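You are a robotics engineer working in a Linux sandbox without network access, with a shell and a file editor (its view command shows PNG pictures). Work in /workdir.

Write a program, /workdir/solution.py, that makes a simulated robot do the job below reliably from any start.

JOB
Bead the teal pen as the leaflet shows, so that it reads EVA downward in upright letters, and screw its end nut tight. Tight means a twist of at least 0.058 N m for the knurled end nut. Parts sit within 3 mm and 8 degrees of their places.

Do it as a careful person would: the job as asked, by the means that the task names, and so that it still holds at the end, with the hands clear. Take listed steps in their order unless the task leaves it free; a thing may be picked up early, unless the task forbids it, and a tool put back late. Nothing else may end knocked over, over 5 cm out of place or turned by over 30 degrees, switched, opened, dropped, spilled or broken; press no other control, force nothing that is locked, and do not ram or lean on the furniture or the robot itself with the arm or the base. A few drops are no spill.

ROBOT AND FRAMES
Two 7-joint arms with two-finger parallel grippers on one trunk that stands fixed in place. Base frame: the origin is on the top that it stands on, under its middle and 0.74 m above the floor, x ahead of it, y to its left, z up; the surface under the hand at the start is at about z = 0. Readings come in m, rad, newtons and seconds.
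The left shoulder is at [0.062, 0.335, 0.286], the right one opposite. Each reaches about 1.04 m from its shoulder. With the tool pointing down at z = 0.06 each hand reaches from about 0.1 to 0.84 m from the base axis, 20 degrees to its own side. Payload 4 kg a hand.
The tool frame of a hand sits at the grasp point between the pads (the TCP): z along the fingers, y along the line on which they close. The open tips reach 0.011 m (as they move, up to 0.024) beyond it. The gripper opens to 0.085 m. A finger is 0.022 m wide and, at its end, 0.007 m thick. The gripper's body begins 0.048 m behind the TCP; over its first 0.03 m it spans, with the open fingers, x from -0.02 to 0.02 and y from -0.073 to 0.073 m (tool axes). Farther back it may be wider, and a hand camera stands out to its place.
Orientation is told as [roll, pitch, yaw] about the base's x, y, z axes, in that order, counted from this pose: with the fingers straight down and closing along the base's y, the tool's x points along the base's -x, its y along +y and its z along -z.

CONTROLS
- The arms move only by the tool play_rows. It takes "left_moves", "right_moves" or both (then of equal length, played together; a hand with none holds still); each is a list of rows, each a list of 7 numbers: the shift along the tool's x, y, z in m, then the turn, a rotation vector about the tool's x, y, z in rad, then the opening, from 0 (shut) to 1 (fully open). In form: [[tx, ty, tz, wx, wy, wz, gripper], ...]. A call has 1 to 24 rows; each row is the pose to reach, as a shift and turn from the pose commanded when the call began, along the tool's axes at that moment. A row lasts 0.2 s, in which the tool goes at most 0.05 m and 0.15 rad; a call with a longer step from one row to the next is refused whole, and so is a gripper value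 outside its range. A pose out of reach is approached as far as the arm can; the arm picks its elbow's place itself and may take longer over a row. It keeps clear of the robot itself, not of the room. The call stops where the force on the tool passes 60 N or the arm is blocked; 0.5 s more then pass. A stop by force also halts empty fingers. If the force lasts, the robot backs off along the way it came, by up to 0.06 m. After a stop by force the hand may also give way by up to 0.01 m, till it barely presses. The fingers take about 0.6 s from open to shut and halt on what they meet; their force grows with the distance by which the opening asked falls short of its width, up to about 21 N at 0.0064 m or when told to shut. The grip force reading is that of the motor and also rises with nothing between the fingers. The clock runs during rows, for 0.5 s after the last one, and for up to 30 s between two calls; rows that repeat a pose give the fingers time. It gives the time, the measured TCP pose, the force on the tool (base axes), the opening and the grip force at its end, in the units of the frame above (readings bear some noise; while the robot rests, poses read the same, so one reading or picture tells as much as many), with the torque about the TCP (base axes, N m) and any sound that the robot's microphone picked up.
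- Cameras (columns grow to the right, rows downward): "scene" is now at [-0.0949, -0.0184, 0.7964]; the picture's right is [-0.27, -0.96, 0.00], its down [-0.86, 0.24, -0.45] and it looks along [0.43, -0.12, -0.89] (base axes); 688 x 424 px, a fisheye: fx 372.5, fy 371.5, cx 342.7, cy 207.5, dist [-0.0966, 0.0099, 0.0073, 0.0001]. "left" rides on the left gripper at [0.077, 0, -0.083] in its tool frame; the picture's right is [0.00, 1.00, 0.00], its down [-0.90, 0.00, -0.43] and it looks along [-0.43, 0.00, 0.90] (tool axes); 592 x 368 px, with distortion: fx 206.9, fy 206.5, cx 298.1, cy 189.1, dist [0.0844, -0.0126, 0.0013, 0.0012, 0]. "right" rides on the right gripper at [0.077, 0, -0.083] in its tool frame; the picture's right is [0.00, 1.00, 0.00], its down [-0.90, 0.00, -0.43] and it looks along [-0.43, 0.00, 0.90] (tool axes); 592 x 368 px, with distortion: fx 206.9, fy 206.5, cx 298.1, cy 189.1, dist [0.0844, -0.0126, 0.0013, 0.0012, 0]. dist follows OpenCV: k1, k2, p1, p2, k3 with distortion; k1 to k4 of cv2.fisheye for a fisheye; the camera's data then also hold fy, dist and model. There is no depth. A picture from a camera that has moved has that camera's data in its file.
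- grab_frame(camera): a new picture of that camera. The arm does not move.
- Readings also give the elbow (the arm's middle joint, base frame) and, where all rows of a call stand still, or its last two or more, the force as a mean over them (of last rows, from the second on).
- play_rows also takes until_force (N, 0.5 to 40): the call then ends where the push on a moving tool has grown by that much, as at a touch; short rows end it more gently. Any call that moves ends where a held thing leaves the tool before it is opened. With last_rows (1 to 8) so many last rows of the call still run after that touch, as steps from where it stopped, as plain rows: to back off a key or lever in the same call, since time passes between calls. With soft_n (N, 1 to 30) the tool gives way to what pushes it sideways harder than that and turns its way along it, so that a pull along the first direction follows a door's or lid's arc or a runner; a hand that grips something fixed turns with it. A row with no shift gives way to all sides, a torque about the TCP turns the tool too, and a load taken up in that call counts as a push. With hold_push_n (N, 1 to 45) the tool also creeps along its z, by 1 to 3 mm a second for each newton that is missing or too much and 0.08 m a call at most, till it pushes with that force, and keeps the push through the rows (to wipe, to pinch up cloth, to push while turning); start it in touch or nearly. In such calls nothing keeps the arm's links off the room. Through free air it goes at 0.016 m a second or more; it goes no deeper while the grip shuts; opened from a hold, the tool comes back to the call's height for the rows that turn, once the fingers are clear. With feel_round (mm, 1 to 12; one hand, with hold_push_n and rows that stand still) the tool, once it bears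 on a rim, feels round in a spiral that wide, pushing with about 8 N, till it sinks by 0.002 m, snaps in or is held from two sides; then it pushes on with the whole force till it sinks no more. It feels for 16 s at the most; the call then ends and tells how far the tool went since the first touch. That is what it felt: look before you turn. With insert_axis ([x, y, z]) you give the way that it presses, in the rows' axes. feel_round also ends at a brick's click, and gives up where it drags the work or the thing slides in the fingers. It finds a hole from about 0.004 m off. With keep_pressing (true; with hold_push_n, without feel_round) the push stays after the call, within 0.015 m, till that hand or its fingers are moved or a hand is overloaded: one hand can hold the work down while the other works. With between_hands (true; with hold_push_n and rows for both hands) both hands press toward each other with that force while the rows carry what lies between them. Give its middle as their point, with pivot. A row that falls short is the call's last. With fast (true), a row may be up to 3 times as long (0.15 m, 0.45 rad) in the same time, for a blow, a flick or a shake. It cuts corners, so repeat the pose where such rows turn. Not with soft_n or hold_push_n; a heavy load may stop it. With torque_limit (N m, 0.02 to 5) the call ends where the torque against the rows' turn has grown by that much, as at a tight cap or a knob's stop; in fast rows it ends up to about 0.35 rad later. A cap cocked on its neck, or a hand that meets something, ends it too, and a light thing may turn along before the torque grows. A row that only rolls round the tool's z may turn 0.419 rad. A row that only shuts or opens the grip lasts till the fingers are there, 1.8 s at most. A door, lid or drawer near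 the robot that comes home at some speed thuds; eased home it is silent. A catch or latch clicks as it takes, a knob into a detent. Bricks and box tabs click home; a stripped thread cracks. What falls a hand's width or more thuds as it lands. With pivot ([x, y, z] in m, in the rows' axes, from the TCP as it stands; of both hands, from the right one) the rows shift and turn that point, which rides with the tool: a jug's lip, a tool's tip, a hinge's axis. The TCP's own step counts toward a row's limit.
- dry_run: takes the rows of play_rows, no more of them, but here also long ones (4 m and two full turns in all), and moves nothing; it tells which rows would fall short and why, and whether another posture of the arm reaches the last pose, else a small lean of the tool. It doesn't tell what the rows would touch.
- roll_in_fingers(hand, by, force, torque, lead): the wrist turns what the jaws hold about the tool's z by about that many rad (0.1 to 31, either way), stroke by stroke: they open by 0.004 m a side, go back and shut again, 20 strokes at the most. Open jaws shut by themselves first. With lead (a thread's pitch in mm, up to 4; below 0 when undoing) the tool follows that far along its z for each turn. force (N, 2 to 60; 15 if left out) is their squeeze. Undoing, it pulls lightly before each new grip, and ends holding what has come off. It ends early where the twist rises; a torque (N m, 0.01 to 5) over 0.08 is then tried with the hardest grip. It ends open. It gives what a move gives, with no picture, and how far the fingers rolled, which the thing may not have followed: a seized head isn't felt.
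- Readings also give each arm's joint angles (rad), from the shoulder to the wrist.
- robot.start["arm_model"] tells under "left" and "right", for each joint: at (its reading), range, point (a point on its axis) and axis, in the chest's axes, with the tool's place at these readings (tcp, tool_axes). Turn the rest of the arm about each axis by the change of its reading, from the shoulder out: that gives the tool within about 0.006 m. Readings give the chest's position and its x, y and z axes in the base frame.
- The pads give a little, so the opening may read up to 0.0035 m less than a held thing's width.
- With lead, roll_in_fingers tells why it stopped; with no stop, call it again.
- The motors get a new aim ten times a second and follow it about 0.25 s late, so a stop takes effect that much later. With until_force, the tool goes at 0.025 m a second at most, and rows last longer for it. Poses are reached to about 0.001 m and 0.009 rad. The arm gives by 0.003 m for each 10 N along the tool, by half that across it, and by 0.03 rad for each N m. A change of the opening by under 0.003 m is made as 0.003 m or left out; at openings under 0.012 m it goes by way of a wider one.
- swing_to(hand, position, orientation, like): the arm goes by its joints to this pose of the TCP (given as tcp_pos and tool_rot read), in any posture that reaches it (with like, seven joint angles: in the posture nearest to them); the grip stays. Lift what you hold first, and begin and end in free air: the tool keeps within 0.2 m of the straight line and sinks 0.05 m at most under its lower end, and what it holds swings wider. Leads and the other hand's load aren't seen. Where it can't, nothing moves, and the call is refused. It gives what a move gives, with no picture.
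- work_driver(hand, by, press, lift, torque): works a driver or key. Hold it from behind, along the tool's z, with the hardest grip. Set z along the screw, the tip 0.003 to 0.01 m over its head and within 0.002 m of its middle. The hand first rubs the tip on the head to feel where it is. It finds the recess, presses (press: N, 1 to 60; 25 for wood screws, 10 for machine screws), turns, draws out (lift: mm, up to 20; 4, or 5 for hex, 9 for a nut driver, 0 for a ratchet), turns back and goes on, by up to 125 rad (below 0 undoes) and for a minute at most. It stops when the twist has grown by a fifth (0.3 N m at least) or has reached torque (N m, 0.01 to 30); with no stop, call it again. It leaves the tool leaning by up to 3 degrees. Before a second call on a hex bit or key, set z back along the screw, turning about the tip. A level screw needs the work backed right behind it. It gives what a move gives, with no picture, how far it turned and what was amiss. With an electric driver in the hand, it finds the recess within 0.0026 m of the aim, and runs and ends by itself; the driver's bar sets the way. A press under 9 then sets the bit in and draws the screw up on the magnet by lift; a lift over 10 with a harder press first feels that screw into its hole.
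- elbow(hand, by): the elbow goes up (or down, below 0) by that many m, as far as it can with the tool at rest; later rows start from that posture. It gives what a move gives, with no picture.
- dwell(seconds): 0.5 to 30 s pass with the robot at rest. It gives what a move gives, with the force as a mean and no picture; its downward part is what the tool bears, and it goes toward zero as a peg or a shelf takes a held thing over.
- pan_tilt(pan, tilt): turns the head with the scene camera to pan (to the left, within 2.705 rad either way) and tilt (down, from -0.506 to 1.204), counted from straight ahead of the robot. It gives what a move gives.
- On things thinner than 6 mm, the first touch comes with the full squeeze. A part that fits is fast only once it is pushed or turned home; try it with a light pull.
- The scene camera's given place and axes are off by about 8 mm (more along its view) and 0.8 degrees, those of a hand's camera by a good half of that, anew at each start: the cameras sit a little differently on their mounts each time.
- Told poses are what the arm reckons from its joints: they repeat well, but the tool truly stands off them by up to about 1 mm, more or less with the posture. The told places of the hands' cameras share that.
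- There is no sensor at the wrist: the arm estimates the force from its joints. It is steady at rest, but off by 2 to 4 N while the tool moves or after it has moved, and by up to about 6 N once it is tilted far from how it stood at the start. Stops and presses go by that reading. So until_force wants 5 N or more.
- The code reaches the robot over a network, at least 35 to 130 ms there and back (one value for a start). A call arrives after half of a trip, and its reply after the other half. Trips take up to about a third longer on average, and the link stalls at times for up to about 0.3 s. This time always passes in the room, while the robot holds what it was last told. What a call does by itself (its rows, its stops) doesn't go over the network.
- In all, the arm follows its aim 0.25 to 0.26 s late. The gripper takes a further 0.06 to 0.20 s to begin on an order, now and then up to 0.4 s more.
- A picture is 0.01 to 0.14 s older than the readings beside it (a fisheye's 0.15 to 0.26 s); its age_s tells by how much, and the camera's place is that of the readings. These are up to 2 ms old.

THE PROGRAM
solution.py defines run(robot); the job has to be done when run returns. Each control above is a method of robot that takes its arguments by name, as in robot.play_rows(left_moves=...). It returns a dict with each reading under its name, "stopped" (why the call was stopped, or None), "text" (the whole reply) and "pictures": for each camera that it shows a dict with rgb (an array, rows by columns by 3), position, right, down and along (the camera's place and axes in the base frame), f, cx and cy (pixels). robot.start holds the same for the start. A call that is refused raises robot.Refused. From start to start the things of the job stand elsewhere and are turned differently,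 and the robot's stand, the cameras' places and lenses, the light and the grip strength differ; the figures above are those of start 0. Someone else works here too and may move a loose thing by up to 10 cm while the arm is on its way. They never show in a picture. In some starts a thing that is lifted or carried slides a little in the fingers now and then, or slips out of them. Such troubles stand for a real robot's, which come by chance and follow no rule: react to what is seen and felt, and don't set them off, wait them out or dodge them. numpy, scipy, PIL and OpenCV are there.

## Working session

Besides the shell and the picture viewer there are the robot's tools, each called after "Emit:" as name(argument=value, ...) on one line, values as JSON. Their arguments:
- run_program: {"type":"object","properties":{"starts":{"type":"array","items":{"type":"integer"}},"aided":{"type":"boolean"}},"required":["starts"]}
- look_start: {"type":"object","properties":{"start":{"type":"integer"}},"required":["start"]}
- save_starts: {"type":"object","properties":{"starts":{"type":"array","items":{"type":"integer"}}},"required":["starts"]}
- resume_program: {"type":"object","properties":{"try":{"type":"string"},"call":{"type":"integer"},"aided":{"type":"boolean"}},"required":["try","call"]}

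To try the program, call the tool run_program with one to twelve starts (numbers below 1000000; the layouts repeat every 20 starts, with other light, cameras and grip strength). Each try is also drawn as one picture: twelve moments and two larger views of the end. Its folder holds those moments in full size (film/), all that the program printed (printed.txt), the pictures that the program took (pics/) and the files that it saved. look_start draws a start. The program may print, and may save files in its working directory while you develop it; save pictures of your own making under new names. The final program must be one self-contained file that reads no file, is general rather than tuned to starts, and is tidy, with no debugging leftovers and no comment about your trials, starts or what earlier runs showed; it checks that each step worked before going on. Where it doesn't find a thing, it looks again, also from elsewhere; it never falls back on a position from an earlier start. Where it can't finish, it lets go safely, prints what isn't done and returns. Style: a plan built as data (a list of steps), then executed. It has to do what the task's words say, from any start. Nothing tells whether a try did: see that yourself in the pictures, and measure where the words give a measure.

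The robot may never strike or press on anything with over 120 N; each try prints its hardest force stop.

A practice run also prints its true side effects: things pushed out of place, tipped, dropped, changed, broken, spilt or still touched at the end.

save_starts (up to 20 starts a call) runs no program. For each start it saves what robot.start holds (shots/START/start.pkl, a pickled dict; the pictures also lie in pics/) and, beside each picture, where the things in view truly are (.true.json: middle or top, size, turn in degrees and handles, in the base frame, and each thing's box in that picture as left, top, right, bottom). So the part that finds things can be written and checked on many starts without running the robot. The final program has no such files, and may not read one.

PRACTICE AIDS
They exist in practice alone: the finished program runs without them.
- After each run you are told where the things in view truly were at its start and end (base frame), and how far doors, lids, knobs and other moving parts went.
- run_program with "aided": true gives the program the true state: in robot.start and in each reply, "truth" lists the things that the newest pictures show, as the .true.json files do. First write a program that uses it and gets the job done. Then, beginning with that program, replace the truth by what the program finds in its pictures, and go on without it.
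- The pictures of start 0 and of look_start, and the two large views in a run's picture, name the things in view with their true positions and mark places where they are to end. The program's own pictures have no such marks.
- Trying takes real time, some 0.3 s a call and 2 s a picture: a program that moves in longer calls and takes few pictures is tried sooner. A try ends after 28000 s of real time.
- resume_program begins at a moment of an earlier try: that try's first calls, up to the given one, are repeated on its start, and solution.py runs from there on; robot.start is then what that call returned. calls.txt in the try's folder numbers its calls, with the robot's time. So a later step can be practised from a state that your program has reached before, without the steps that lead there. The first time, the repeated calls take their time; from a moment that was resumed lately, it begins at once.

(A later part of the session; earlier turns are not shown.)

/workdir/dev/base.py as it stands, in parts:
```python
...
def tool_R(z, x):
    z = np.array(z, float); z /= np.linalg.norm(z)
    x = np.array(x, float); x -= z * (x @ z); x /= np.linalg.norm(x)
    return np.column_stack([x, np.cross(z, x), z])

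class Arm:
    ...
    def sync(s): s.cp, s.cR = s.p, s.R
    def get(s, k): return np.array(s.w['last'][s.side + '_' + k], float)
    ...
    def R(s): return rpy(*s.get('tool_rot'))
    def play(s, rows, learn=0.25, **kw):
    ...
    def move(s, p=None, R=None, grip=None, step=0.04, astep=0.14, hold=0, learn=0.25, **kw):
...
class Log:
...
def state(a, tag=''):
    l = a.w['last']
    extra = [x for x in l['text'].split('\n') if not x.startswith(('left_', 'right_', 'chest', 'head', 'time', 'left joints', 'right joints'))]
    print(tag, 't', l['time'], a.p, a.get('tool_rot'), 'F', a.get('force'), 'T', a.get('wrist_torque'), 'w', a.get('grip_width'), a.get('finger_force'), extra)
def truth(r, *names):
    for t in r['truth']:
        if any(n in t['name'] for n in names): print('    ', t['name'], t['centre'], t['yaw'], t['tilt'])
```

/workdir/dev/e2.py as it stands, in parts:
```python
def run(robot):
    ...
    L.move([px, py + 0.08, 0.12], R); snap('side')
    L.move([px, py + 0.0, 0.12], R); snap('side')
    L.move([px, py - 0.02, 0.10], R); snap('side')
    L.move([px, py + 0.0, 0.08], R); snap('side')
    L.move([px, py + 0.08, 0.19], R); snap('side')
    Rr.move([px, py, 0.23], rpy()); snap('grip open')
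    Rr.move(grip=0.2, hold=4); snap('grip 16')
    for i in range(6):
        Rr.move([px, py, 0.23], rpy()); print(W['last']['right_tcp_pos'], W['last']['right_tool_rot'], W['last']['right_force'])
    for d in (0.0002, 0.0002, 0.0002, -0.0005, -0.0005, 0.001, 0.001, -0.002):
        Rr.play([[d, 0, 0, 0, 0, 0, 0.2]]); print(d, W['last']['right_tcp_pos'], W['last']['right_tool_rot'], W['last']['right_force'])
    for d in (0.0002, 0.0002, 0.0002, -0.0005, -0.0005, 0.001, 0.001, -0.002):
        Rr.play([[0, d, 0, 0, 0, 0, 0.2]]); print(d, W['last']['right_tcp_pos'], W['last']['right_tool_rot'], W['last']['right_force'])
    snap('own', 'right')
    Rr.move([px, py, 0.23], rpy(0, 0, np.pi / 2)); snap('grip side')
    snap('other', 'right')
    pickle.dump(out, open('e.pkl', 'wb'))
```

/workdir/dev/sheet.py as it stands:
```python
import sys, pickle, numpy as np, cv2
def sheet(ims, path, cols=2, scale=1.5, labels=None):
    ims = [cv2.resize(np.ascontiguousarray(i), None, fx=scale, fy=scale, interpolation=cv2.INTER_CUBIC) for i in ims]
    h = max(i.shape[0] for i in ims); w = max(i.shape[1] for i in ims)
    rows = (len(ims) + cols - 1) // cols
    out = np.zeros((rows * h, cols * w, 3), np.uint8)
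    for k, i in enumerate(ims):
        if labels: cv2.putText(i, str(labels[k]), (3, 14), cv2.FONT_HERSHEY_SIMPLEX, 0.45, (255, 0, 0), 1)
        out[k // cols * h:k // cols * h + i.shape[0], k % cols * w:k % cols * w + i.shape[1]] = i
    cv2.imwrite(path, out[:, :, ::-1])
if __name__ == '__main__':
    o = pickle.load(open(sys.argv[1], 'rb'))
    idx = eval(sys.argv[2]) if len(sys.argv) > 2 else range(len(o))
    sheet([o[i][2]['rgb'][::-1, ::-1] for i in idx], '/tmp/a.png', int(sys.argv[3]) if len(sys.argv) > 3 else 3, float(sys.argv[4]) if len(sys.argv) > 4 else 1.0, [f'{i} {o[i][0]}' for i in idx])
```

```bash
cd /workdir; cat > dev/e6.py <<'EOF'
def run(robot):
    W = {'last': robot.start}
    L, A = Arm(robot, 'left', W), Arm(robot, 'right', W)
    A.grip = 0.0
    snap = Log(robot, W)
    px, py = 0.315, 0.0295
    RL = tool_R([0, -1, -0.1], [0, 0, 1])
    L.move([px, py + 0.04, 0.08], RL, grip=0.4)
    L.move([px, py + 0.01, 0.077], RL, step=0.01); state(L, 'L'); snap('side', 'left')
    L.move(grip=0.0, hold=3); state(L, 'L shut'); state(A, 'A'); truth(snap('side', 'left'), 'knurled', 'teal')
    for k in range(3):
        A.play([[0, 0, 0, 0, 0, 0.15 * (i + 1), 0] for i in range(10)], hold_push_n=5); state(A, 'turn')
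        print(A.get('joint angles'))
        truth(snap('side', 'left'), 'knurled', 'teal', 'purple', 'white')
    for k in range(2):
        r = W['last'] = robot.roll_in_fingers(hand='right', by=12, force=15, torque=0.07, lead=0.7); state(A, 'roll'); print(A.get('joint angles'))
        truth(snap('side', 'left'), 'knurled', 'teal', 'purple', 'cube')
EOF
cat dev/base.py dev/e6.py > solution.py
```

```text
(no output)
```

Emit:
resume_program(try="runs/009_start3", call=129, aided=true)

```text
start 3: the program ran to its end; ended at 275 s after 15 calls; force stops 0; side effects: pen barrel is still touched; picture: runs/010_start3/film.png
truly, at the start (base frame, m): yellow letter cube middle [0.278, 0.183, 0.02], turned -127.0 degrees; pink letter cube middle [0.407, 0.034, 0.02], turned 52.0 degrees; white letter cube middle [0.42, -0.071, 0.02], turned 169.0 degrees; purple focal bead middle [0.244, 0.121, 0.021], turned 89.0 degrees; knurled end nut middle [0.207, -0.039, 0.02], turned 81.0 degrees; leaflet middle [0.573, 0.03, 0.133], turned -90.0 degrees; blue letter cube middle [0.365, -0.18, 0.02], turned -104.0 degrees; teal pen middle [0.315, 0.03, 0.094], turned -90.0 degrees; grey project board middle [0.315, 0.03, 0.027], turned -90.0 degrees; green letter cube middle [0.355, 0.16, 0.02], turned -82.0 degrees
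truly, at the end (base frame, m): yellow letter cube middle [0.315, 0.029, 0.108], turned -85.0 degrees; pink letter cube middle [0.315, 0.028, 0.124], turned -175.0 degrees; white letter cube middle [0.315, 0.028, 0.14], turned -85.0 degrees; purple focal bead middle [0.315, 0.028, 0.157], turned 158.0 degrees; knurled end nut middle [0.315, 0.028, 0.174], turned -123.0 degrees; teal pen middle [0.315, 0.029, 0.094], turned -87.0 degrees; grey project board middle [0.315, 0.03, 0.027], turned -90.0 degrees; green letter cube middle [0.355, 0.16, 0.02], turned -82.0 degrees; blue letter cube middle [0.365, -0.18, 0.02], turned -104.0 degrees; leaflet middle [0.573, 0.03, 0.133], turned -90.0 degrees
[-3.2  0.4  0.7] T [ 0.11 -0.43  0.03] w 0.0135 26.0 []
     knurled end nut [0.315, 0.029, 0.178] 77.0 0
     teal pen [0.315, 0.029, 0.094] -89.0 0
turn t 152.6 [0.3149 0.029  0.1958] [ 0.002 -0.005 -1.503] F [-0.2 -0.4  4.1] T [0.08 0.02 0.12] w 0.0135 25.2 []
[ 0.654  0.466 -0.433  1.684  0.223  1.044  0.478]
     white letter cube [0.315, 0.03, 0.14] -87.0 0
     purple focal bead [0.314, 0.029, 0.157] 155.0 0
     knurled end nut [0.315, 0.029, 0.177] -10.0 0
     teal pen [0.315, 0.03, 0.094] -89.0 0
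turn t 155.4 [0.3152 0.0295 0.1954] [ 5.000e-03 -3.000e-03 -3.005e+00] F [-2.1 -2.8  5.5] T [ 0.31 -0.2   0.04] w 0.0135 24.8 []
[ 0.899  0.431 -0.073  1.689  0.037  1.03  -0.848]
     white letter cube [0.315, 0.03, 0.14] -87.0 0
     purple focal bead [0.315, 0.03, 0.157] 155.0 0
     knurled end nut [0.316, 0.029, 0.177] -98.0 0
     teal pen [0.315, 0.03, 0.094] -89.0 0
turn t 158.2 [0.3155 0.0296 0.1951] [-0.002  0.     1.777] F [-3.  -1.   5.1] T [ 0.09 -0.17  0.02] w 0.0135 25.6 []
[ 1.147  0.428  0.278  1.707 -0.133  1.025 -2.189]
     white letter cube [0.315, 0.03, 0.14] -87.0 0
     purple focal bead [0.315, 0.029, 0.157] 155.0 0
     knurled end nut [0.316, 0.029, 0.177] 176.0 0
     teal pen [0.315, 0.03, 0.094] -89.0 0
roll t 216.4 [0.3147 0.0292 0.1942] [ 2.000e-03 -4.000e-03  2.346e+00] F [-0.2  0.4  0.7] T [ 0.01  0.05 -0.09] w 0.0216 0.1 ['fingers rolled: 12.008', 'strokes: 5']
[ 1.293  0.447  0.494  1.714 -0.243  1.042 -1.513]
     yellow letter cube [0.315, 0.029, 0.108] -87.0 1
     pink letter cube [0.315, 0.029, 0.124] -176.0 1
     white letter cube [0.315, 0.029, 0.14] -86.0 1
     purple focal bead [0.315, 0.029, 0.157] 156.0 1
     knurled end nut [0.315, 0.028, 0.176] -156.0 1
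     teal pen [0.315, 0.029, 0.094] -88.0 1
     green letter cube [0.355, 0.16, 0.02] -82.0 0
     blue letter cube [0.365, -0.18, 0.02] -104.0 0
roll t 275.4 [0.3147 0.0281 0.1929] [ 0.005 -0.003  2.918] F [-2.4 -1.8  1.5] T [ 0.4  -0.33 -0.06] w 0.0216 0.0 ['fingers rolled: 12.008', 'strokes: 6']
[ 1.328  0.457  0.548  1.716 -0.269  1.051 -0.913]
     yellow letter cube [0.315, 0.029, 0.108] -85.0 1
     pink letter cube [0.315, 0.028, 0.124] -175.0 1
     white letter cube [0.315, 0.028, 0.14] -85.0 1
     purple focal bead [0.315, 0.028, 0.157] 158.0 1
     knurled end nut [0.315, 0.028, 0.174] -123.0 1
     teal pen [0.315, 0.029, 0.094] -87.0 1
     green letter cube [0.355, 0.16, 0.02] -82.0 0
     blue letter cube [0.365, -0.18, 0.02] -104.0 0
```

```bash
cd /workdir; d=$(ls -d runs/* | tail -1); head -c 1800 $d/printed.txt;  python3 - <<EOF
import sys,pickle; sys.path.insert(0,'dev')
from sheet import sheet
o=pickle.load(open('$d/e.pkl','rb'))
sheet([x[2]['rgb'][0:300,230:360] for x in o],'/tmp/a.png',7,2,[x[0] for x in o])
EOF
```

```text
L t 148.2 [0.3151 0.0397 0.0772] [0.021 1.47  1.592] F [-0.6  1.9  1.7] T [ 0.26 -0.04  0.14] w 0.0335 0.0 []
L shut t 149.8 [0.3149 0.0398 0.0772] [0.014 1.47  1.585] F [-1.1  1.9  1.6] T [ 0.23 -0.07  0.11] w 0.0117 25.6 []
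A t 149.8 [0.3149 0.0288 0.1961] [0.    0.    0.002] F [-3.2  0.4  0.7] T [ 0.11 -0.43  0.03] w 0.0135 26.0 []
     knurled end nut [0.315, 0.029, 0.178] 77.0 0
     teal pen [0.315, 0.029, 0.094] -89.0 0
turn t 152.6 [0.3149 0.029  0.1958] [ 0.002 -0.005 -1.503] F [-0.2 -0.4  4.1] T [0.08 0.02 0.12] w 0.0135 25.2 []
[ 0.654  0.466 -0.433  1.684  0.223  1.044  0.478]
     white letter cube [0.315, 0.03, 0.14] -87.0 0
     purple focal bead [0.314, 0.029, 0.157] 155.0 0
     knurled end nut [0.315, 0.029, 0.177] -10.0 0
     teal pen [0.315, 0.03, 0.094] -89.0 0
turn t 155.4 [0.3152 0.0295 0.1954] [ 5.000e-03 -3.000e-03 -3.005e+00] F [-2.1 -2.8  5.5] T [ 0.31 -0.2   0.04] w 0.0135 24.8 []
[ 0.899  0.431 -0.073  1.689  0.037  1.03  -0.848]
     white letter cube [0.315, 0.03, 0.14] -87.0 0
     purple focal bead [0.315, 0.03, 0.157] 155.0 0
     knurled end nut [0.316, 0.029, 0.177] -98.0 0
     teal pen [0.315, 0.03, 0.094] -89.0 0
turn t 158.2 [0.3155 0.0296 0.1951] [-0.002  0.     1.777] F [-3.  -1.   5.1] T [ 0.09 -0.17  0.02] w 0.0135 25.6 []
[ 1.147  0.428  0.278  1.707 -0.133  1.025 -2.189]
     white letter cube [0.315, 0.03, 0.14] -87.0 0
     purple focal bead [0.315, 0.029, 0.157] 155.0 0
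     knurled end nut [0.316, 0.029, 0.177] 176.0 0
     teal pen [0.315, 0.03, 0.094] -89.0 0
roll t 216.4 [0.3147 0.0292 0.1942] [ 2.000e-03 -4.000e-03  2.346e+00] F [-0.2  0.4  0.7] T [ 0.01  0.05 -0.09] w 0.0216 0.1 ['fingers rolled: 12.008', 'strokes: 5']
[ 1.293  0.447  0.494  1.714 -0.243  1.042 -1.513]
     yellow letter cube [0.315, 0.029, 0.108] 
```

View /tmp/a.png

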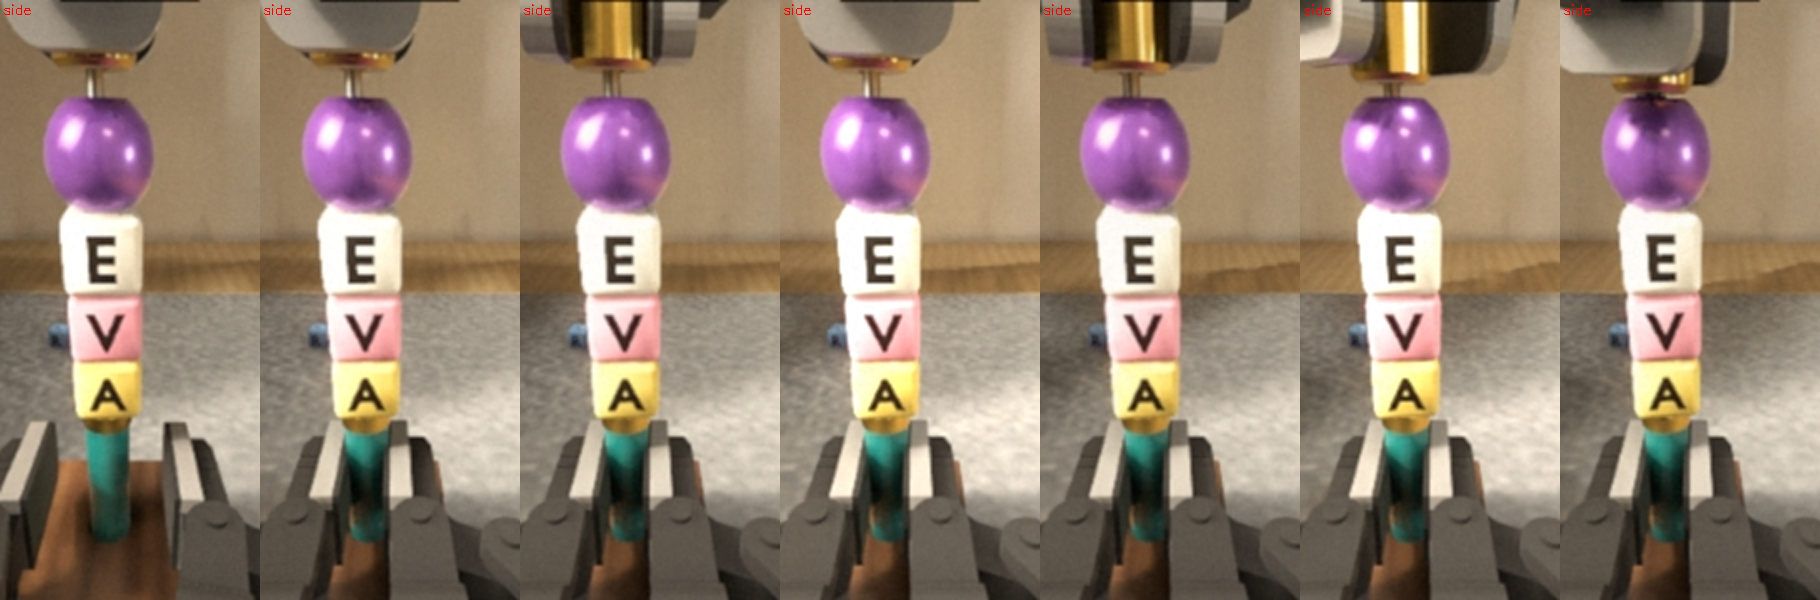

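```bash
cd /workdir; tail -4 runs/010_start3/calls.txt; cat > dev/e7.py <<'EOF'
def run(robot):
    W = {'last': robot.start}
    L, A = Arm(robot, 'left', W), Arm(robot, 'right', W)
    A.grip = 0.0; L.grip = 0
    snap = Log(robot, W)
    def yaws(r): return [(t['name'][:4], t['yaw']) for t in r['truth'] if t['name'][:4] in ('knur', 'teal', 'purp', 'whit', 'yell')]
    def rep(tag):
        l = W['last']; print(tag, l['time'], A.p, round(np.degrees(A.get('tool_rot')[2]), 1), 'J7', A.get('joint angles')[6], 'Tz', A.get('wrist_torque')[2], L.get('wrist_torque')[2], 'Fz', A.get('force')[2], yaws(l), l['stopped'], [x for x in l['text'].split('\n') if 'sound' in x or 'hear' in x])
    r = W['last'] = robot.roll_in_fingers(hand='right', by=12, force=15, torque=0.075, lead=0.7); state(A, 'roll'); rep('roll')
    snap('side', 'left'); A.sync()
    A.move(grip=0.25, hold=2); rep('open')
    A.play([[0, 0, 0, 0, 0, -0.3 * (i + 1), 0.25] for i in range(5)]); rep('back')
    A.play([[0, 0, 0, 0, 0, 0.1, 0.25]] * 3); rep('fwd')
    A.move(grip=0, hold=3); rep('shut')
    for k in range(16):
        A.play([[0, 0, 0, 0, 0, 0.04 if k < 8 else 0.15, 0]] * 2, learn=0); rep('step')
    snap('side', 'left'); state(A)
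EOF
cat dev/base.py dev/e7.py > solution.py
```

```text
141 216.4 s roll_in_fingers
142 216.4 s grab_frame
143 275.4 s roll_in_fingers
144 275.4 s grab_frame
```

Emit:
resume_program(try="runs/010_start3", call=143, aided=true)

```text
start 3: the program ran to its end; ended at 350 s after 23 calls; force stops 0; side effects: pen barrel is still touched; pen nut is still touched; picture: runs/011_start3/film.png
truly, at the start (base frame, m): yellow letter cube middle [0.278, 0.183, 0.02], turned -127.0 degrees; pink letter cube middle [0.407, 0.034, 0.02], turned 52.0 degrees; white letter cube middle [0.42, -0.071, 0.02], turned 169.0 degrees; purple focal bead middle [0.244, 0.121, 0.021], turned 89.0 degrees; knurled end nut middle [0.207, -0.039, 0.02], turned 81.0 degrees; leaflet middle [0.573, 0.03, 0.133], turned -90.0 degrees; blue letter cube middle [0.365, -0.18, 0.02], turned -104.0 degrees; teal pen middle [0.315, 0.03, 0.094], turned -90.0 degrees; grey project board middle [0.315, 0.03, 0.027], turned -90.0 degrees; green letter cube middle [0.355, 0.16, 0.02], turned -82.0 degrees
truly, at the end (base frame, m): yellow letter cube middle [0.315, 0.029, 0.108], turned -127.0 degrees; pink letter cube middle [0.315, 0.029, 0.124], turned 142.0 degrees; white letter cube middle [0.315, 0.029, 0.14], turned -129.0 degrees; purple focal bead middle [0.315, 0.029, 0.157], turned 113.0 degrees; knurled end nut middle [0.315, 0.028, 0.173], turned 6.0 degrees; teal pen middle [0.315, 0.029, 0.094], turned -128.0 degrees; grey project board middle [0.315, 0.03, 0.027], turned -90.0 degrees; green letter cube middle [0.355, 0.16, 0.02], turned -82.0 degrees; blue letter cube middle [0.365, -0.18, 0.02], turned -104.0 degrees; leaflet middle [0.573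, 0.03, 0.133], turned -90.0 degrees
, ('whit', -87.0), ('purp', 156.0), ('knur', 54.0), ('teal', -87.0)] None []
step 337.4 [0.3149 0.0286 0.1916] -118.4 J7 -0.188 Tz 0.14 0.15 Fz 3.1 [('yell', -88.0), ('whit', -89.0), ('purp', 154.0), ('knur', 51.0), ('teal', -89.0)] None []
step 338.4 [0.315  0.0285 0.1916] -120.6 J7 -0.22 Tz 0.07 0.16 Fz 2.7 [('yell', -90.0), ('whit', -90.0), ('purp', 152.0), ('knur', 49.0), ('teal', -90.0)] None []
step 339.3 [0.315  0.0286 0.1916] -122.7 J7 -0.251 Tz 0.08 0.16 Fz 2.8 [('yell', -91.0), ('whit', -92.0), ('purp', 150.0), ('knur', 47.0), ('teal', -92.0)] None []
step 340.3 [0.3149 0.0287 0.1916] -125.3 J7 -0.288 Tz 0.08 0.15 Fz 2.3 [('yell', -93.0), ('whit', -94.0), ('purp', 148.0), ('knur', 44.0), ('teal', -94.0)] None []
step 341.2 [0.315  0.0287 0.1916] -127.5 J7 -0.319 Tz 0.02 0.16 Fz 1.8 [('yell', -95.0), ('whit', -96.0), ('purp', 146.0), ('knur', 42.0), ('teal', -96.0)] None []
step 342.2 [0.315  0.0287 0.1916] -129.9 J7 -0.354 Tz 0.08 0.17 Fz 2.0 [('yell', -97.0), ('whit', -98.0), ('purp', 144.0), ('knur', 40.0), ('teal', -98.0)] None []
step 343.1 [0.3147 0.0284 0.1915] -138.3 J7 -0.482 Tz 0.08 0.14 Fz 1.9 [('yell', -102.0), ('whit', -104.0), ('purp', 138.0), ('knur', 34.0), ('teal', -103.0)] None []
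step 344.1 [0.3149 0.0285 0.1915] -147.1 J7 -0.614 Tz 0.12 0.17 Fz 2.7 [('yell', -102.0), ('whit', -104.0), ('purp', 138.0), ('knur', 33.0), ('teal', -103.0)] None []
step 345.0 [0.315  0.0286 0.1915] -155.6 J7 -0.744 Tz 0.01 0.26 Fz 0.6 [('yell', -102.0), ('whit', -104.0), ('purp', 138.0), ('knur', 33.0), ('teal', -103.0)] None []
step 346.0 [0.315  0.0285 0.1916] -164.1 J7 -0.867 Tz 0.01 0.22 Fz -0.5 [('yell', -102.0), ('whit', -104.0), ('purp', 138.0), ('knur', 33.0), ('teal', -103.0)] None []
step 346.9 [0.315  0.0288 0.1914] -172.7 J7 -1.0 Tz 0.01 0.2 Fz 1.4 [('yell', -105.0), ('whit', -106.0), ('purp', 136.0), ('knur', 30.0), ('teal', -105.0)] None []
step 347.9 [0.315  0.0288 0.1918] 178.8 J7 -1.126 Tz 0.09 0.21 Fz 0.4 [('yell', -112.0), ('whit', -114.0), ('purp', 128.0), ('knur', 23.0), ('teal', -113.0)] None []
step 348.8 [0.3148 0.0283 0.1915] 170.1 J7 -1.264 Tz 0.18 0.19 Fz 0.7 [('yell', -120.0), ('whit', -122.0), ('purp', 120.0), ('knur', 14.0), ('teal', -120.0)] None []
step 349.8 [0.3151 0.0286 0.1915] 161.6 J7 -1.395 Tz 0.11 0.18 Fz 2.2 [('yell', -127.0), ('whit', -129.0), ('purp', 113.0), ('knur', 6.0), ('teal', -128.0)] None []
 t 349.8 [0.3151 0.0286 0.1915] [ 0.005 -0.003  2.821] F [0.  0.  2.2] T [ 0.1  -0.01  0.11] w 0.0135 25.9 []
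```

```bash
cd /workdir; d=$(ls -d runs/* | tail -1); head -c 2200 $d/printed.txt
```

```text
roll t 328.7 [0.3148 0.0285 0.1918] [ 0.004 -0.009  2.937] F [-0.4  0.2  0.9] T [0.01 0.04 0.03] w 0.0216 0.1 ['fingers rolled: 9.128', 'strokes: 6', 'stopped: the twist at the wrist rose to the torque asked for']
roll 328.7 [0.3148 0.0285 0.1918] 168.3 J7 -0.892 Tz 0.03 0.3 Fz 0.9 [('yell', -85.0), ('whit', -85.0), ('purp', 157.0), ('knur', 58.0), ('teal', -86.0)] the twist at the wrist rose to the torque asked for []
open 329.9 [0.3148 0.0285 0.1919] 168.3 J7 -0.892 Tz 0.03 0.29 Fz 1.0 [('yell', -85.0), ('whit', -85.0), ('purp', 157.0), ('knur', 58.0), ('teal', -86.0)] None []
back 331.6 [0.3153 0.0286 0.192 ] -105.9 J7 -0.009 Tz 0.01 0.29 Fz 0.5 [('yell', -85.0), ('whit', -85.0), ('purp', 157.0), ('knur', 58.0), ('teal', -86.0)] None []
fwd 332.8 [0.3148 0.0285 0.1915] -111.4 J7 -0.089 Tz 0.05 0.28 Fz 2.6 [('yell', -85.0), ('whit', -85.0), ('purp', 157.0), ('knur', 58.0), ('teal', -86.0)] None []
shut 334.5 [0.3149 0.0285 0.1916] -111.4 J7 -0.087 Tz 0.08 0.22 Fz 2.6 [('yell', -85.0), ('whit', -85.0), ('purp', 157.0), ('knur', 58.0), ('teal', -86.0)] None []
step 335.5 [0.3149 0.0286 0.1916] -113.8 J7 -0.124 Tz 0.13 0.16 Fz 2.7 [('yell', -86.0), ('whit', -86.0), ('purp', 156.0), ('knur', 56.0), ('teal', -87.0)] None []
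step 336.4 [0.3148 0.0285 0.1916] -115.9 J7 -0.154 Tz 0.05 0.16 Fz 2.3 [('yell', -86.0), ('whit', -87.0), ('purp', 156.0), ('knur', 54.0), ('teal', -87.0)] None []
step 337.4 [0.3149 0.0286 0.1916] -118.4 J7 -0.188 Tz 0.14 0.15 Fz 3.1 [('yell', -88.0), ('whit', -89.0), ('purp', 154.0), ('knur', 51.0), ('teal', -89.0)] None []
step 338.4 [0.315  0.0285 0.1916] -120.6 J7 -0.22 Tz 0.07 0.16 Fz 2.7 [('yell', -90.0), ('whit', -90.0), ('purp', 152.0), ('knur', 49.0), ('teal', -90.0)] None []
step 339.3 [0.315  0.0286 0.1916] -122.7 J7 -0.251 Tz 0.08 0.16 Fz 2.8 [('yell', -91.0), ('whit', -92.0), ('purp', 150.0), ('knur', 47.0), ('teal', -92.0)] None []
step 340.3 [0.3149 0.0287 0.1916] -125.3 J7 -0.288 Tz 0.08 0.15 Fz 2.3 [('yell', -93.0), ('whit', -94.0), ('purp', 148.0), ('knur', 44.0), ('teal', -94.0)] None []
step 341.2 [0.315  0.0287 0.1916] -127.5 J7 -0.319 Tz 0.02 0.16 Fz 1.8 [('yell', -95.0), ('whit', -96.0), ('purp', 146.0), ('knur', 42.0), (
```

```bash
cd /workdir; python3 - <<'EOF'
import sys,pickle; sys.path.insert(0,'dev')
from sheet import sheet
o=pickle.load(open('runs/007_start3/e.pkl','rb'))[12:18]+pickle.load(open('runs/009_start3/e.pkl','rb'))
o=[x for x in o if x[0] in('pre','at','shut','rod')]
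o=o[:6]+o[-18:]
sheet([(x[2]['rgb'][::-1,::-1][95:235,200:390] if x[0]=='rod' else x[2]['rgb'][::-1,::-1][110:210,230:360]) for x in o],'/tmp/a.png',6,1.75,[x[0] for x in o])
EOF
```

```text
(no output)
```

View /tmp/a.png

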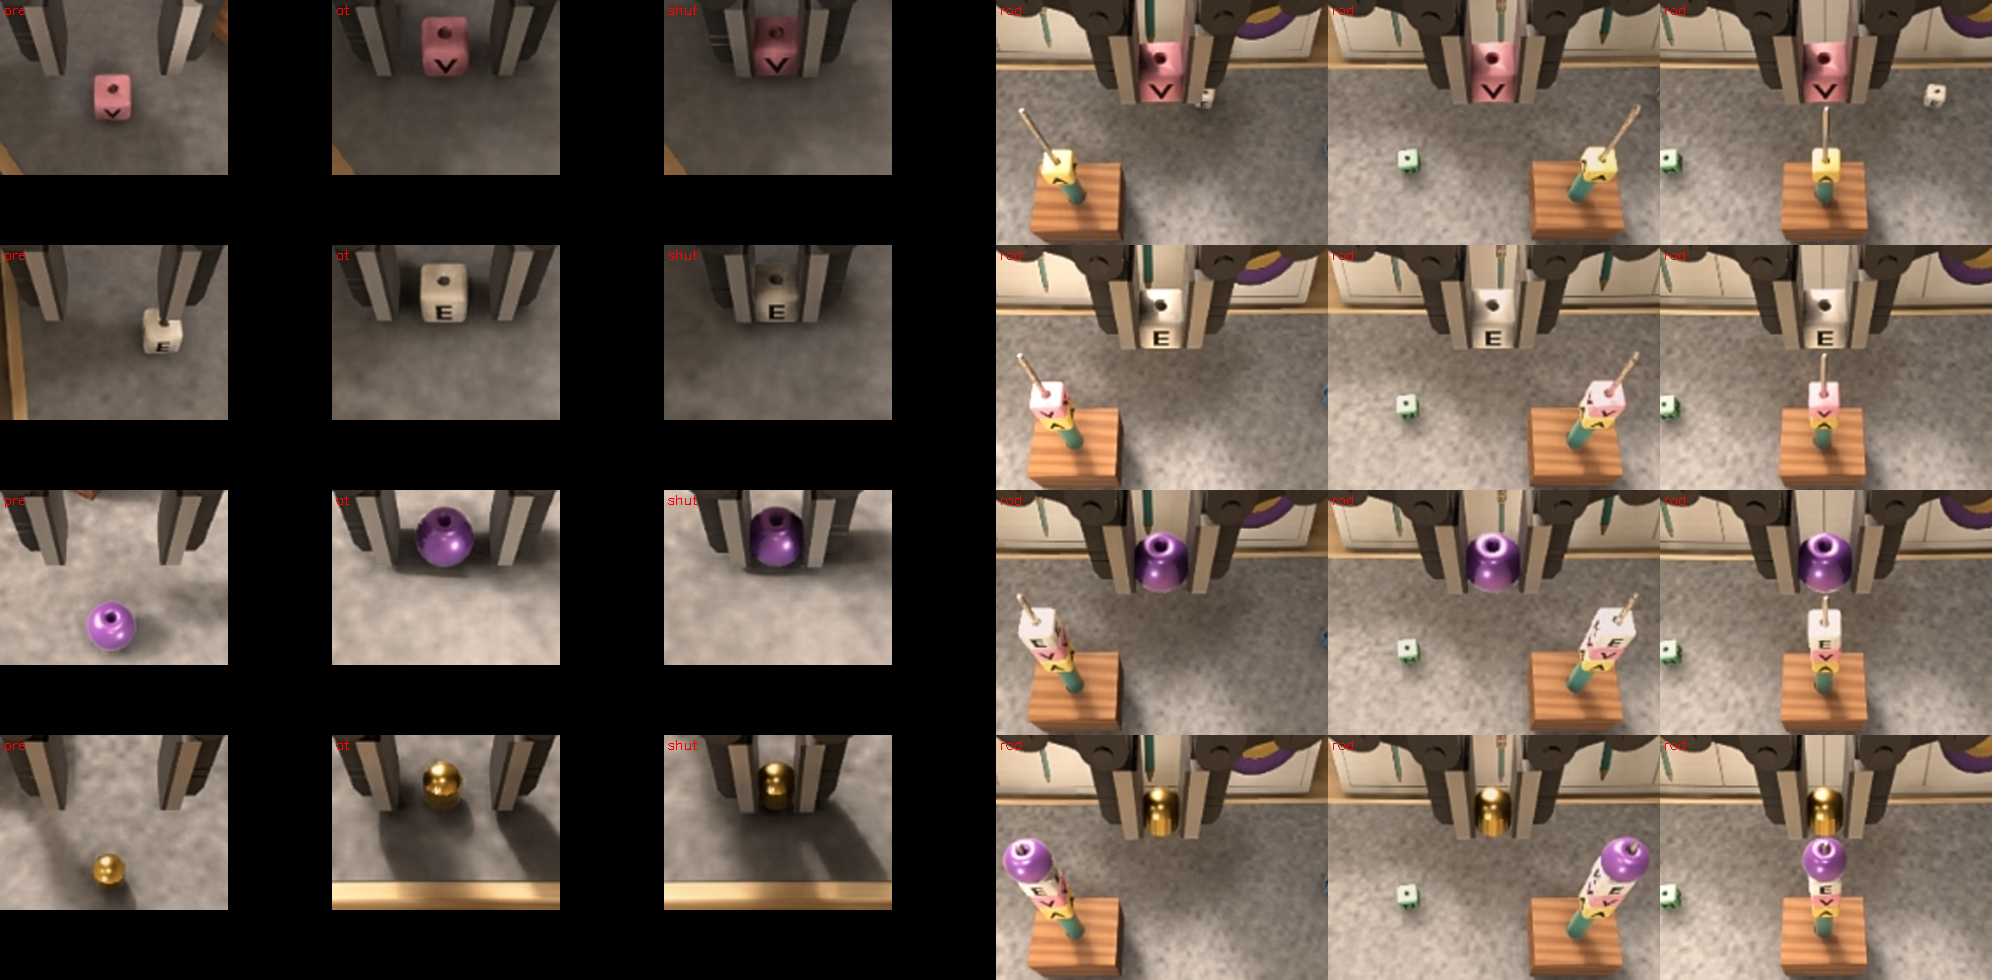

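```bash
cd /workdir; cat > dev/vis.py <<'EOF'
import numpy as np, cv2
from scipy.optimize import least_squares
from scipy.spatial.transform import Rotation as Rot
from scipy.special import expit

def turn(w): return Rot.from_rotvec(w).as_matrix()
def about_z(a): return turn([0, 0, a])
BOARD_Z = 0.012

class View:
    def __init__(self, picture, mount):
        self.rgb = picture['rgb'].astype(np.float32)
        axes = np.column_stack([picture[k] for k in ('right', 'down', 'along')]).astype(float)
        self.told_axes = Rot.from_matrix(axes).as_matrix()
        self.told_place = np.array(picture['position'], float)
        self.K = np.array([[picture['f'], 0, picture['cx']], [0, picture['fy'], picture['cy']], [0, 0, 1]], float)
        self.dist = np.array(picture['dist'], float)
        self.set_mount(mount)
    def set_mount(self, mount):
        self.place = self.told_place + self.told_axes @ mount[:3]
        self.axes = self.told_axes @ turn(mount[3:])
    def project(self, points):
        c = (np.asarray(points, float) - self.place) @ self.axes
        depth = np.maximum(c[..., 2], 1e-4)
        x, y = c[..., 0] / depth, c[..., 1] / depth
        k1, k2, p1, p2, k3 = self.dist
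        r2 = np.minimum(x * x + y * y, 4.0)
        g = 1 + r2 * (k1 + r2 * (k2 + r2 * k3))
        u = x * g + 2 * p1 * x * y + p2 * (r2 + 2 * x * x)
        v = y * g + p1 * (r2 + 2 * y * y) + 2 * p2 * x * y
        return np.stack([u * self.K[0, 0] + self.K[0, 2], v * self.K[1, 1] + self.K[1, 2]], -1)
    def on_plane(self, uv, z):
        n = cv2.undistortPointsIter(np.reshape(uv, (-1, 1, 2)).astype(float), self.K, self.dist, None, None, (3, 30, 1e-9)).reshape(-1, 2)
        d = np.column_stack([n, np.ones(len(n))]) @ self.axes.T
        return (self.place + d * ((z - self.place[2]) / d[:, 2:])).reshape(np.shape(uv)[:-1] + (3,))
    def sample(self, points):
        uv = self.project(points).astype(np.float32)
        return cv2.remap(self.rgb, uv[..., 0], uv[..., 1], cv2.INTER_LINEAR, borderValue=(np.nan,) * 3)

def ring(radius, z, n=16):
    a = np.arange(n) * 2 * np.pi / n
    return np.column_stack([radius * np.cos(a), radius * np.sin(a), np.full(n, z)])
def round_square(half, corner, z):
    a = np.radians([15, 45, 75])
    arc = half - corner + corner * np.column_stack([np.cos(a), np.sin(a)])
    arc = np.vstack([[half, half - corner], arc, [half - corner, half]])
    quarter = np.column_stack([arc, np.full(len(arc), z)])
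    return np.vstack([quarter @ about_z(k * np.pi / 2).T for k in range(4)])

def hull_distance(uv, pixels):
    h = cv2.convexHull(uv.astype(np.float32))[:, 0].astype(float)
    e = np.roll(h, -1, 0) - h
    n = np.column_stack([e[:, 1], -e[:, 0]]) / np.maximum(np.hypot(*e.T), 1e-9)[:, None]
    return (pixels @ n.T - (n * h).sum(1)).max(1)
EOF
python3 - <<'EOF'
import sys,pickle; sys.path.insert(0,'dev')
from sheet import sheet
o=pickle.load(open('runs/009_start3/e.pkl','rb'))
p=pickle.load(open('runs/010_start3/e.pkl','rb'))
q=pickle.load(open('runs/007_start3/e.pkl','rb'))
f=lambda n:[x[2]['rgb'][::-1,::-1] for x in o if x[0]==n]
ims=[a[112:167,267:322] for a in f('at')]+[q[6][2]['rgb'][::-1,::-1][112:167,267:322],q[13][2]['rgb'][::-1,::-1][112:167,267:322]]+[f('rod')[-1][112:167,267:322],f('rod')[-1][157:212,267:322],f('pre')[-1][155:210,267:322],p[2][2]['rgb'][0:55,255:310],p[5][2]['rgb'][0:55,255:310]]
sheet(ims,'/tmp/a.png',5,6)
EOF
```

```text
(no output)
```

View /tmp/a.png

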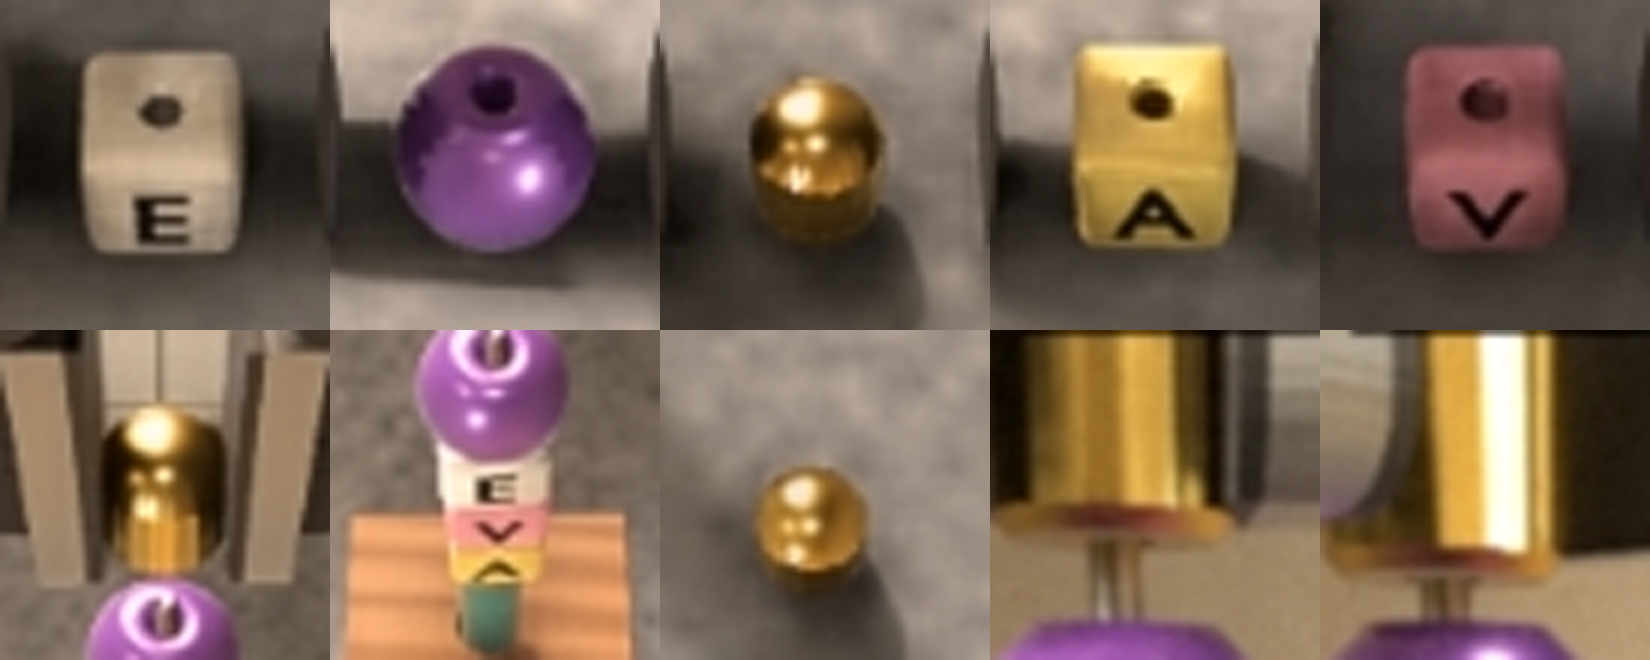

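```bash
cd /workdir; cat >> dev/vis.py <<'EOF'

from scipy.optimize import minimize
from scipy.ndimage import map_coordinates

def lathe(profile): return np.vstack([ring(r, z, 24) for r, z in profile]) / 1000
def cube_points(c=1.6):
    lv = [(8 - c + c * np.sin(a), c - c * np.cos(a)) for a in np.radians([0, 45, 90])]
    return np.vstack([round_square(8 - i, max(c - i, 0.01), s * z) for z, i in lv for s in (1, -1)]) / 1000
SHAPES = {
    'cube': dict(points=cube_points(), half=0.008, hole=0.002, period=np.pi / 2),
    'bead': dict(points=lathe([(np.sqrt(10.25 ** 2 - z * z), z) for z in np.linspace(-9, 9, 13)]), half=0.009, hole=0.002, period=0),
    'nut': dict(points=lathe([(6.8, -7.5), (6.8, 3.2), (6.2, 4.9), (4.7, 6.3), (2.5, 7.2), (0.1, 7.5)]), half=0.0075, hole=0, period=0),
}

def outline(uv, n):
    """n evenly spaced points on the convex hull of uv, with their outward normals."""
    h = cv2.convexHull(uv.astype(np.float32))[:, 0].astype(float)
    h = np.vstack([h, h[:1]])
    s = np.r_[0, np.cumsum(np.hypot(*np.diff(h, axis=0).T))]
    k = np.argmin(h[:-1, 1] + 1e-3 * h[:-1, 0])
    t = s[k] + np.arange(n) * s[-1] / n
    at = lambda t: np.column_stack([np.interp(t % s[-1], s, h[:, i]) for i in (0, 1)])
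    e = at(t + 0.5) - at(t - 0.5)
    return at(t), np.column_stack([e[:, 1], -e[:, 0]]) / np.hypot(*e.T)[:, None]

class Edges:
    ZOOM = 3
    def __init__(self, view, uv, reach, lum=0.5):
        reach = int(reach)
        self.corner = np.round(uv) - reach
        patch = cv2.getRectSubPix(view.rgb, (2 * reach + 1,) * 2, tuple(np.round(uv)))
        patch = cv2.resize(patch, None, fx=self.ZOOM, fy=self.ZOOM, interpolation=cv2.INTER_CUBIC)
        patch = cv2.GaussianBlur(patch, (0, 0), 0.5 * self.ZOOM)
        tint = np.median(patch.reshape(-1, 3), 0) + 1
        patch *= tint.mean() / tint
        grey = patch.mean(2, keepdims=True)
        f = np.dstack([lum * grey, patch - grey])
        level = cv2.GaussianBlur(grey, (0, 0), 3 * self.ZOOM)[..., None] + 15
        self.du = np.gradient(f, axis=1) * self.ZOOM / level
        self.dv = np.gradient(f, axis=0) * self.ZOOM / level
    def across(self, uv, normals):
        q = ((uv - self.corner + 0.5) * self.ZOOM - 0.5).astype(np.float32).reshape(-1, len(normals), 2)
        du, dv = (cv2.remap(g, q[..., 0], q[..., 1], cv2.INTER_LINEAR) for g in (self.du, self.dv))
        return du * normals[:, :1] + dv * normals[:, 1:]
    def strength(self, uv, normals):
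        return np.log1p(np.linalg.norm(self.across(uv, normals), axis=-1) / 0.02)

def part_score(view, edges, shape, centre, R, shifts=np.zeros((1, 2))):
    uv, n = outline(view.project(centre + shape['points'] @ R.T), 48)
    score = edges.strength(uv + shifts[:, None], n).mean(1)
    if shape['hole']:
        uv, n = outline(view.project(centre + ring(shape['hole'], shape['half'], 12) @ R.T), 12)
        score += 0.2 * np.log1p(np.maximum(edges.across(uv + shifts[:, None], n)[..., 0], 0) / 0.02).mean(1)
    return score

def fit_part(view, shape, centre, reach, yaw=None, lum=0.5):
    centre = np.array(centre, float)
    uv = view.project(centre)
    scale = np.linalg.norm(view.project(centre + view.axes[:, 0] * 0.001) - uv) * 1000
    size = np.abs(view.project(centre + shape['points']) - uv).max()
    edges = Edges(view, uv, 1.4 * size + reach * scale + 4, lum)
    g = np.arange(-reach * scale, reach * scale + 0.1, 0.7)
    shifts = np.stack(np.meshgrid(g, g), -1).reshape(-1, 2)
    yaws = np.arange(0, shape['period'], 0.13) if shape['period'] and yaw is None else [yaw or 0.0]
    scores = np.array([part_score(view, edges, shape, centre, about_z(a), shifts) for a in yaws])
    i, j = np.unravel_index(scores.argmax(), scores.shape)
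    centre = view.on_plane(uv + shifts[j], centre[2])
    def pose(x): return centre + np.r_[x[:2] / scale, 0], yaws[i] + (0.1 * x[2] if shape['period'] else 0)
    def cost(x):
        c, a = pose(x)
        return -part_score(view, edges, shape, c, about_z(a))[0]
    n = 3 if shape['period'] else 2
    best = minimize(cost, np.zeros(n), method='Nelder-Mead', options=dict(initial_simplex=np.vstack([np.zeros(n), 0.5 * np.eye(n)]) - 0.12, xatol=0.03, fatol=1e-3, maxfev=120))
    return (*pose(best.x), -best.fun)
EOF
cat > /tmp/t.py <<'EOF'
import sys,pickle,time; sys.path.insert(0,'dev')
from vis import *
from base import rpy
from sheet import sheet
np.set_printoptions(suppress=True,linewidth=160)
o=pickle.load(open('runs/007_start3/e.pkl','rb'))
def kind(n): return 'cube' if 'cube' in n else 'bead' if 'bead' in n else 'nut' if 'nut' in n else None
MP=np.array([0.0766,0,-0.0825]); MA=np.column_stack([[0,1,0],[-0.9026,0,-0.4305],[-0.4305,0,0.9026]])
for mode in ('cam','tcp'):
    obs=[];ims=[]
    t0=time.time()
    for k,(n,c,p,d) in enumerate(o[:5]):
        p=dict(p)
        if mode=='tcp':
            Rt=np.column_stack([p['right'],p['down'],p['along']])@MA.T
            p['position']=np.array(d['right_tcp_pos'])+Rt@MP
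        v=View(p,np.zeros(6))
        for t in d['truth']:
            if not kind(t['name']): continue
            sh=SHAPES[kind(t['name'])]; c0=np.r_[t['centre'][:2],BOARD_Z+sh['half']]
            uv=v.project(c0)
            if not(15<uv[0]<577 and 15<uv[1]<(225 if abs(uv[0]-298)>30 else 260)): continue
            c,a,s=fit_part(v,sh,c0,0.012)
            if mode=='cam': print(k,t['name'][:6],np.round((c-c0)*1e3,1),round((np.degrees(a)-t['yaw']+45)%90-45,1),round(s,2))
            if s>1.3: obs.append((v,t['name'],v.project(c),c0))
    print('time',time.time()-t0)
    names=sorted({x[1] for x in obs}); C={x[1]:x[3] for x in obs}
    def res(x):
        r=[]
        for v,n,uv,c0 in obs:
            v.set_mount(x[:6]); i=names.index(n)
            r+=list(v.project(c0+np.r_[x[6+2*i:8+2*i],0])-uv)
        return np.r_[r,x[:3]/0.004*0.2,x[3:6]/0.008*0.2]
    f=least_squares(res,np.zeros(6+2*len(names)),loss='soft_l1',f_scale=0.3,x_scale=0.001)
    print(mode,np.round(f.x[:6],5),'rms',np.sqrt(np.mean(f.fun[:-6]**2)),np.median(abs(f.fun[:-6])))
    print('sd',np.round(np.sqrt(np.diag(np.linalg.inv(f.jac.T@f.jac)))[:6]*0.2,5))
    print({n[:5]:np.round(f.x[6+2*i:8+2*i]*1e3,2).tolist() for i,n in enumerate(names)})
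    if mode=='cam': pickle.dump(f.x[:6],open('/tmp/m3.pkl','wb'))
EOF
python3 /tmp/t.py
```

```text
0 yellow [ 3.2 -4.3  0. ] -0.4 2.14
0 pink l [ 0.7 -0.4  0. ] 2.6 2.56
0 white  [1.  1.2 0. ] -1.3 2.51
0 purple [ 4.2 -2.7  0. ] 1.0 2.33
0 knurle [5.1 0.6 0. ] 9.0 2.12
0 green  [ 1.5 -3.3  0. ] 0.9 2.2
0 blue l [2.4 4.1 0. ] 1.8 2.32
1 yellow [ 4.1 -7.2  0. ] -0.7 2.1
1 pink l [ 1.3 -2.7  0. ] -0.4 2.57
1 white  [1.5 0.6 0. ] 3.2 2.63
1 purple [ 5.2 -5.4  0. ] 1.0 2.21
1 knurle [ 6.3 -1.3  0. ] 9.0 2.14
1 blue l [2.9 2.6 0. ] -1.1 2.54
1 green  [ 2.1 -6.   0. ] -5.4 2.2
2 pink l [-3.5 -1.4  0. ] 2.3 2.64
2 white  [-3.5  1.4  0. ] 2.3 2.61
2 purple [ 0.6 -4.1  0. ] 1.0 2.31
2 knurle [ 1.  -0.6  0. ] 9.0 2.17
2 blue l [-1.9  3.8  0. ] 1.3 2.29
3 yellow [-2.5 -1.3  0. ] -1.8 2.19
3 purple [-1.5  0.3  0. ] 1.0 2.36
3 knurle [-0.5  3.8  0. ] 9.0 2.12
3 green  [-4.5 -0.8  0. ] -0.9 2.17
3 blue l [-4.1  8.8  0. ] 3.0 2.55
4 yellow [ 2.3 -2.1  0. ] 1.5 2.45
4 purple [ 3.4 -0.5  0. ] 1.0 2.36
4 knurle [4.  2.3 0. ] 9.0 2.17
4 green  [ 0.3 -1.1  0. ] 1.7 2.17
time 1.402651309967041
cam [ 0.0007   0.00061 -0.00762  0.00332  0.00218  0.00293] rms 0.11175193052791377 0.0557716582051313
sd [0.00031 0.00047 0.00024 0.00151 0.00081 0.00063]
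{'blue ': [0.3, 1.62], 'green': [0.13, 1.14], 'knurl': [0.15, 0.98], 'pink ': [0.28, 1.17], 'purpl': [0.44, 1.15], 'white': [0.4, 1.41], 'yello': [0.28, 1.06]}
time 1.2773864269256592
tcp [ 0.00095  0.00056 -0.00716  0.00489  0.0014   0.00299] rms 0.1632503573455078 0.09640054424281175
sd [0.00033 0.00051 0.00025 0.00165 0.00087 0.00064]
{'blue ': [-0.41, 1.13], 'green': [-0.43, 0.46], 'knurl': [-0.45, 0.54], 'pink ': [-0.54, 0.67], 'purpl': [-0.1, 0.61], 'white': [-0.35, 1.03], 'yello': [-0.23, 0.44]}
```

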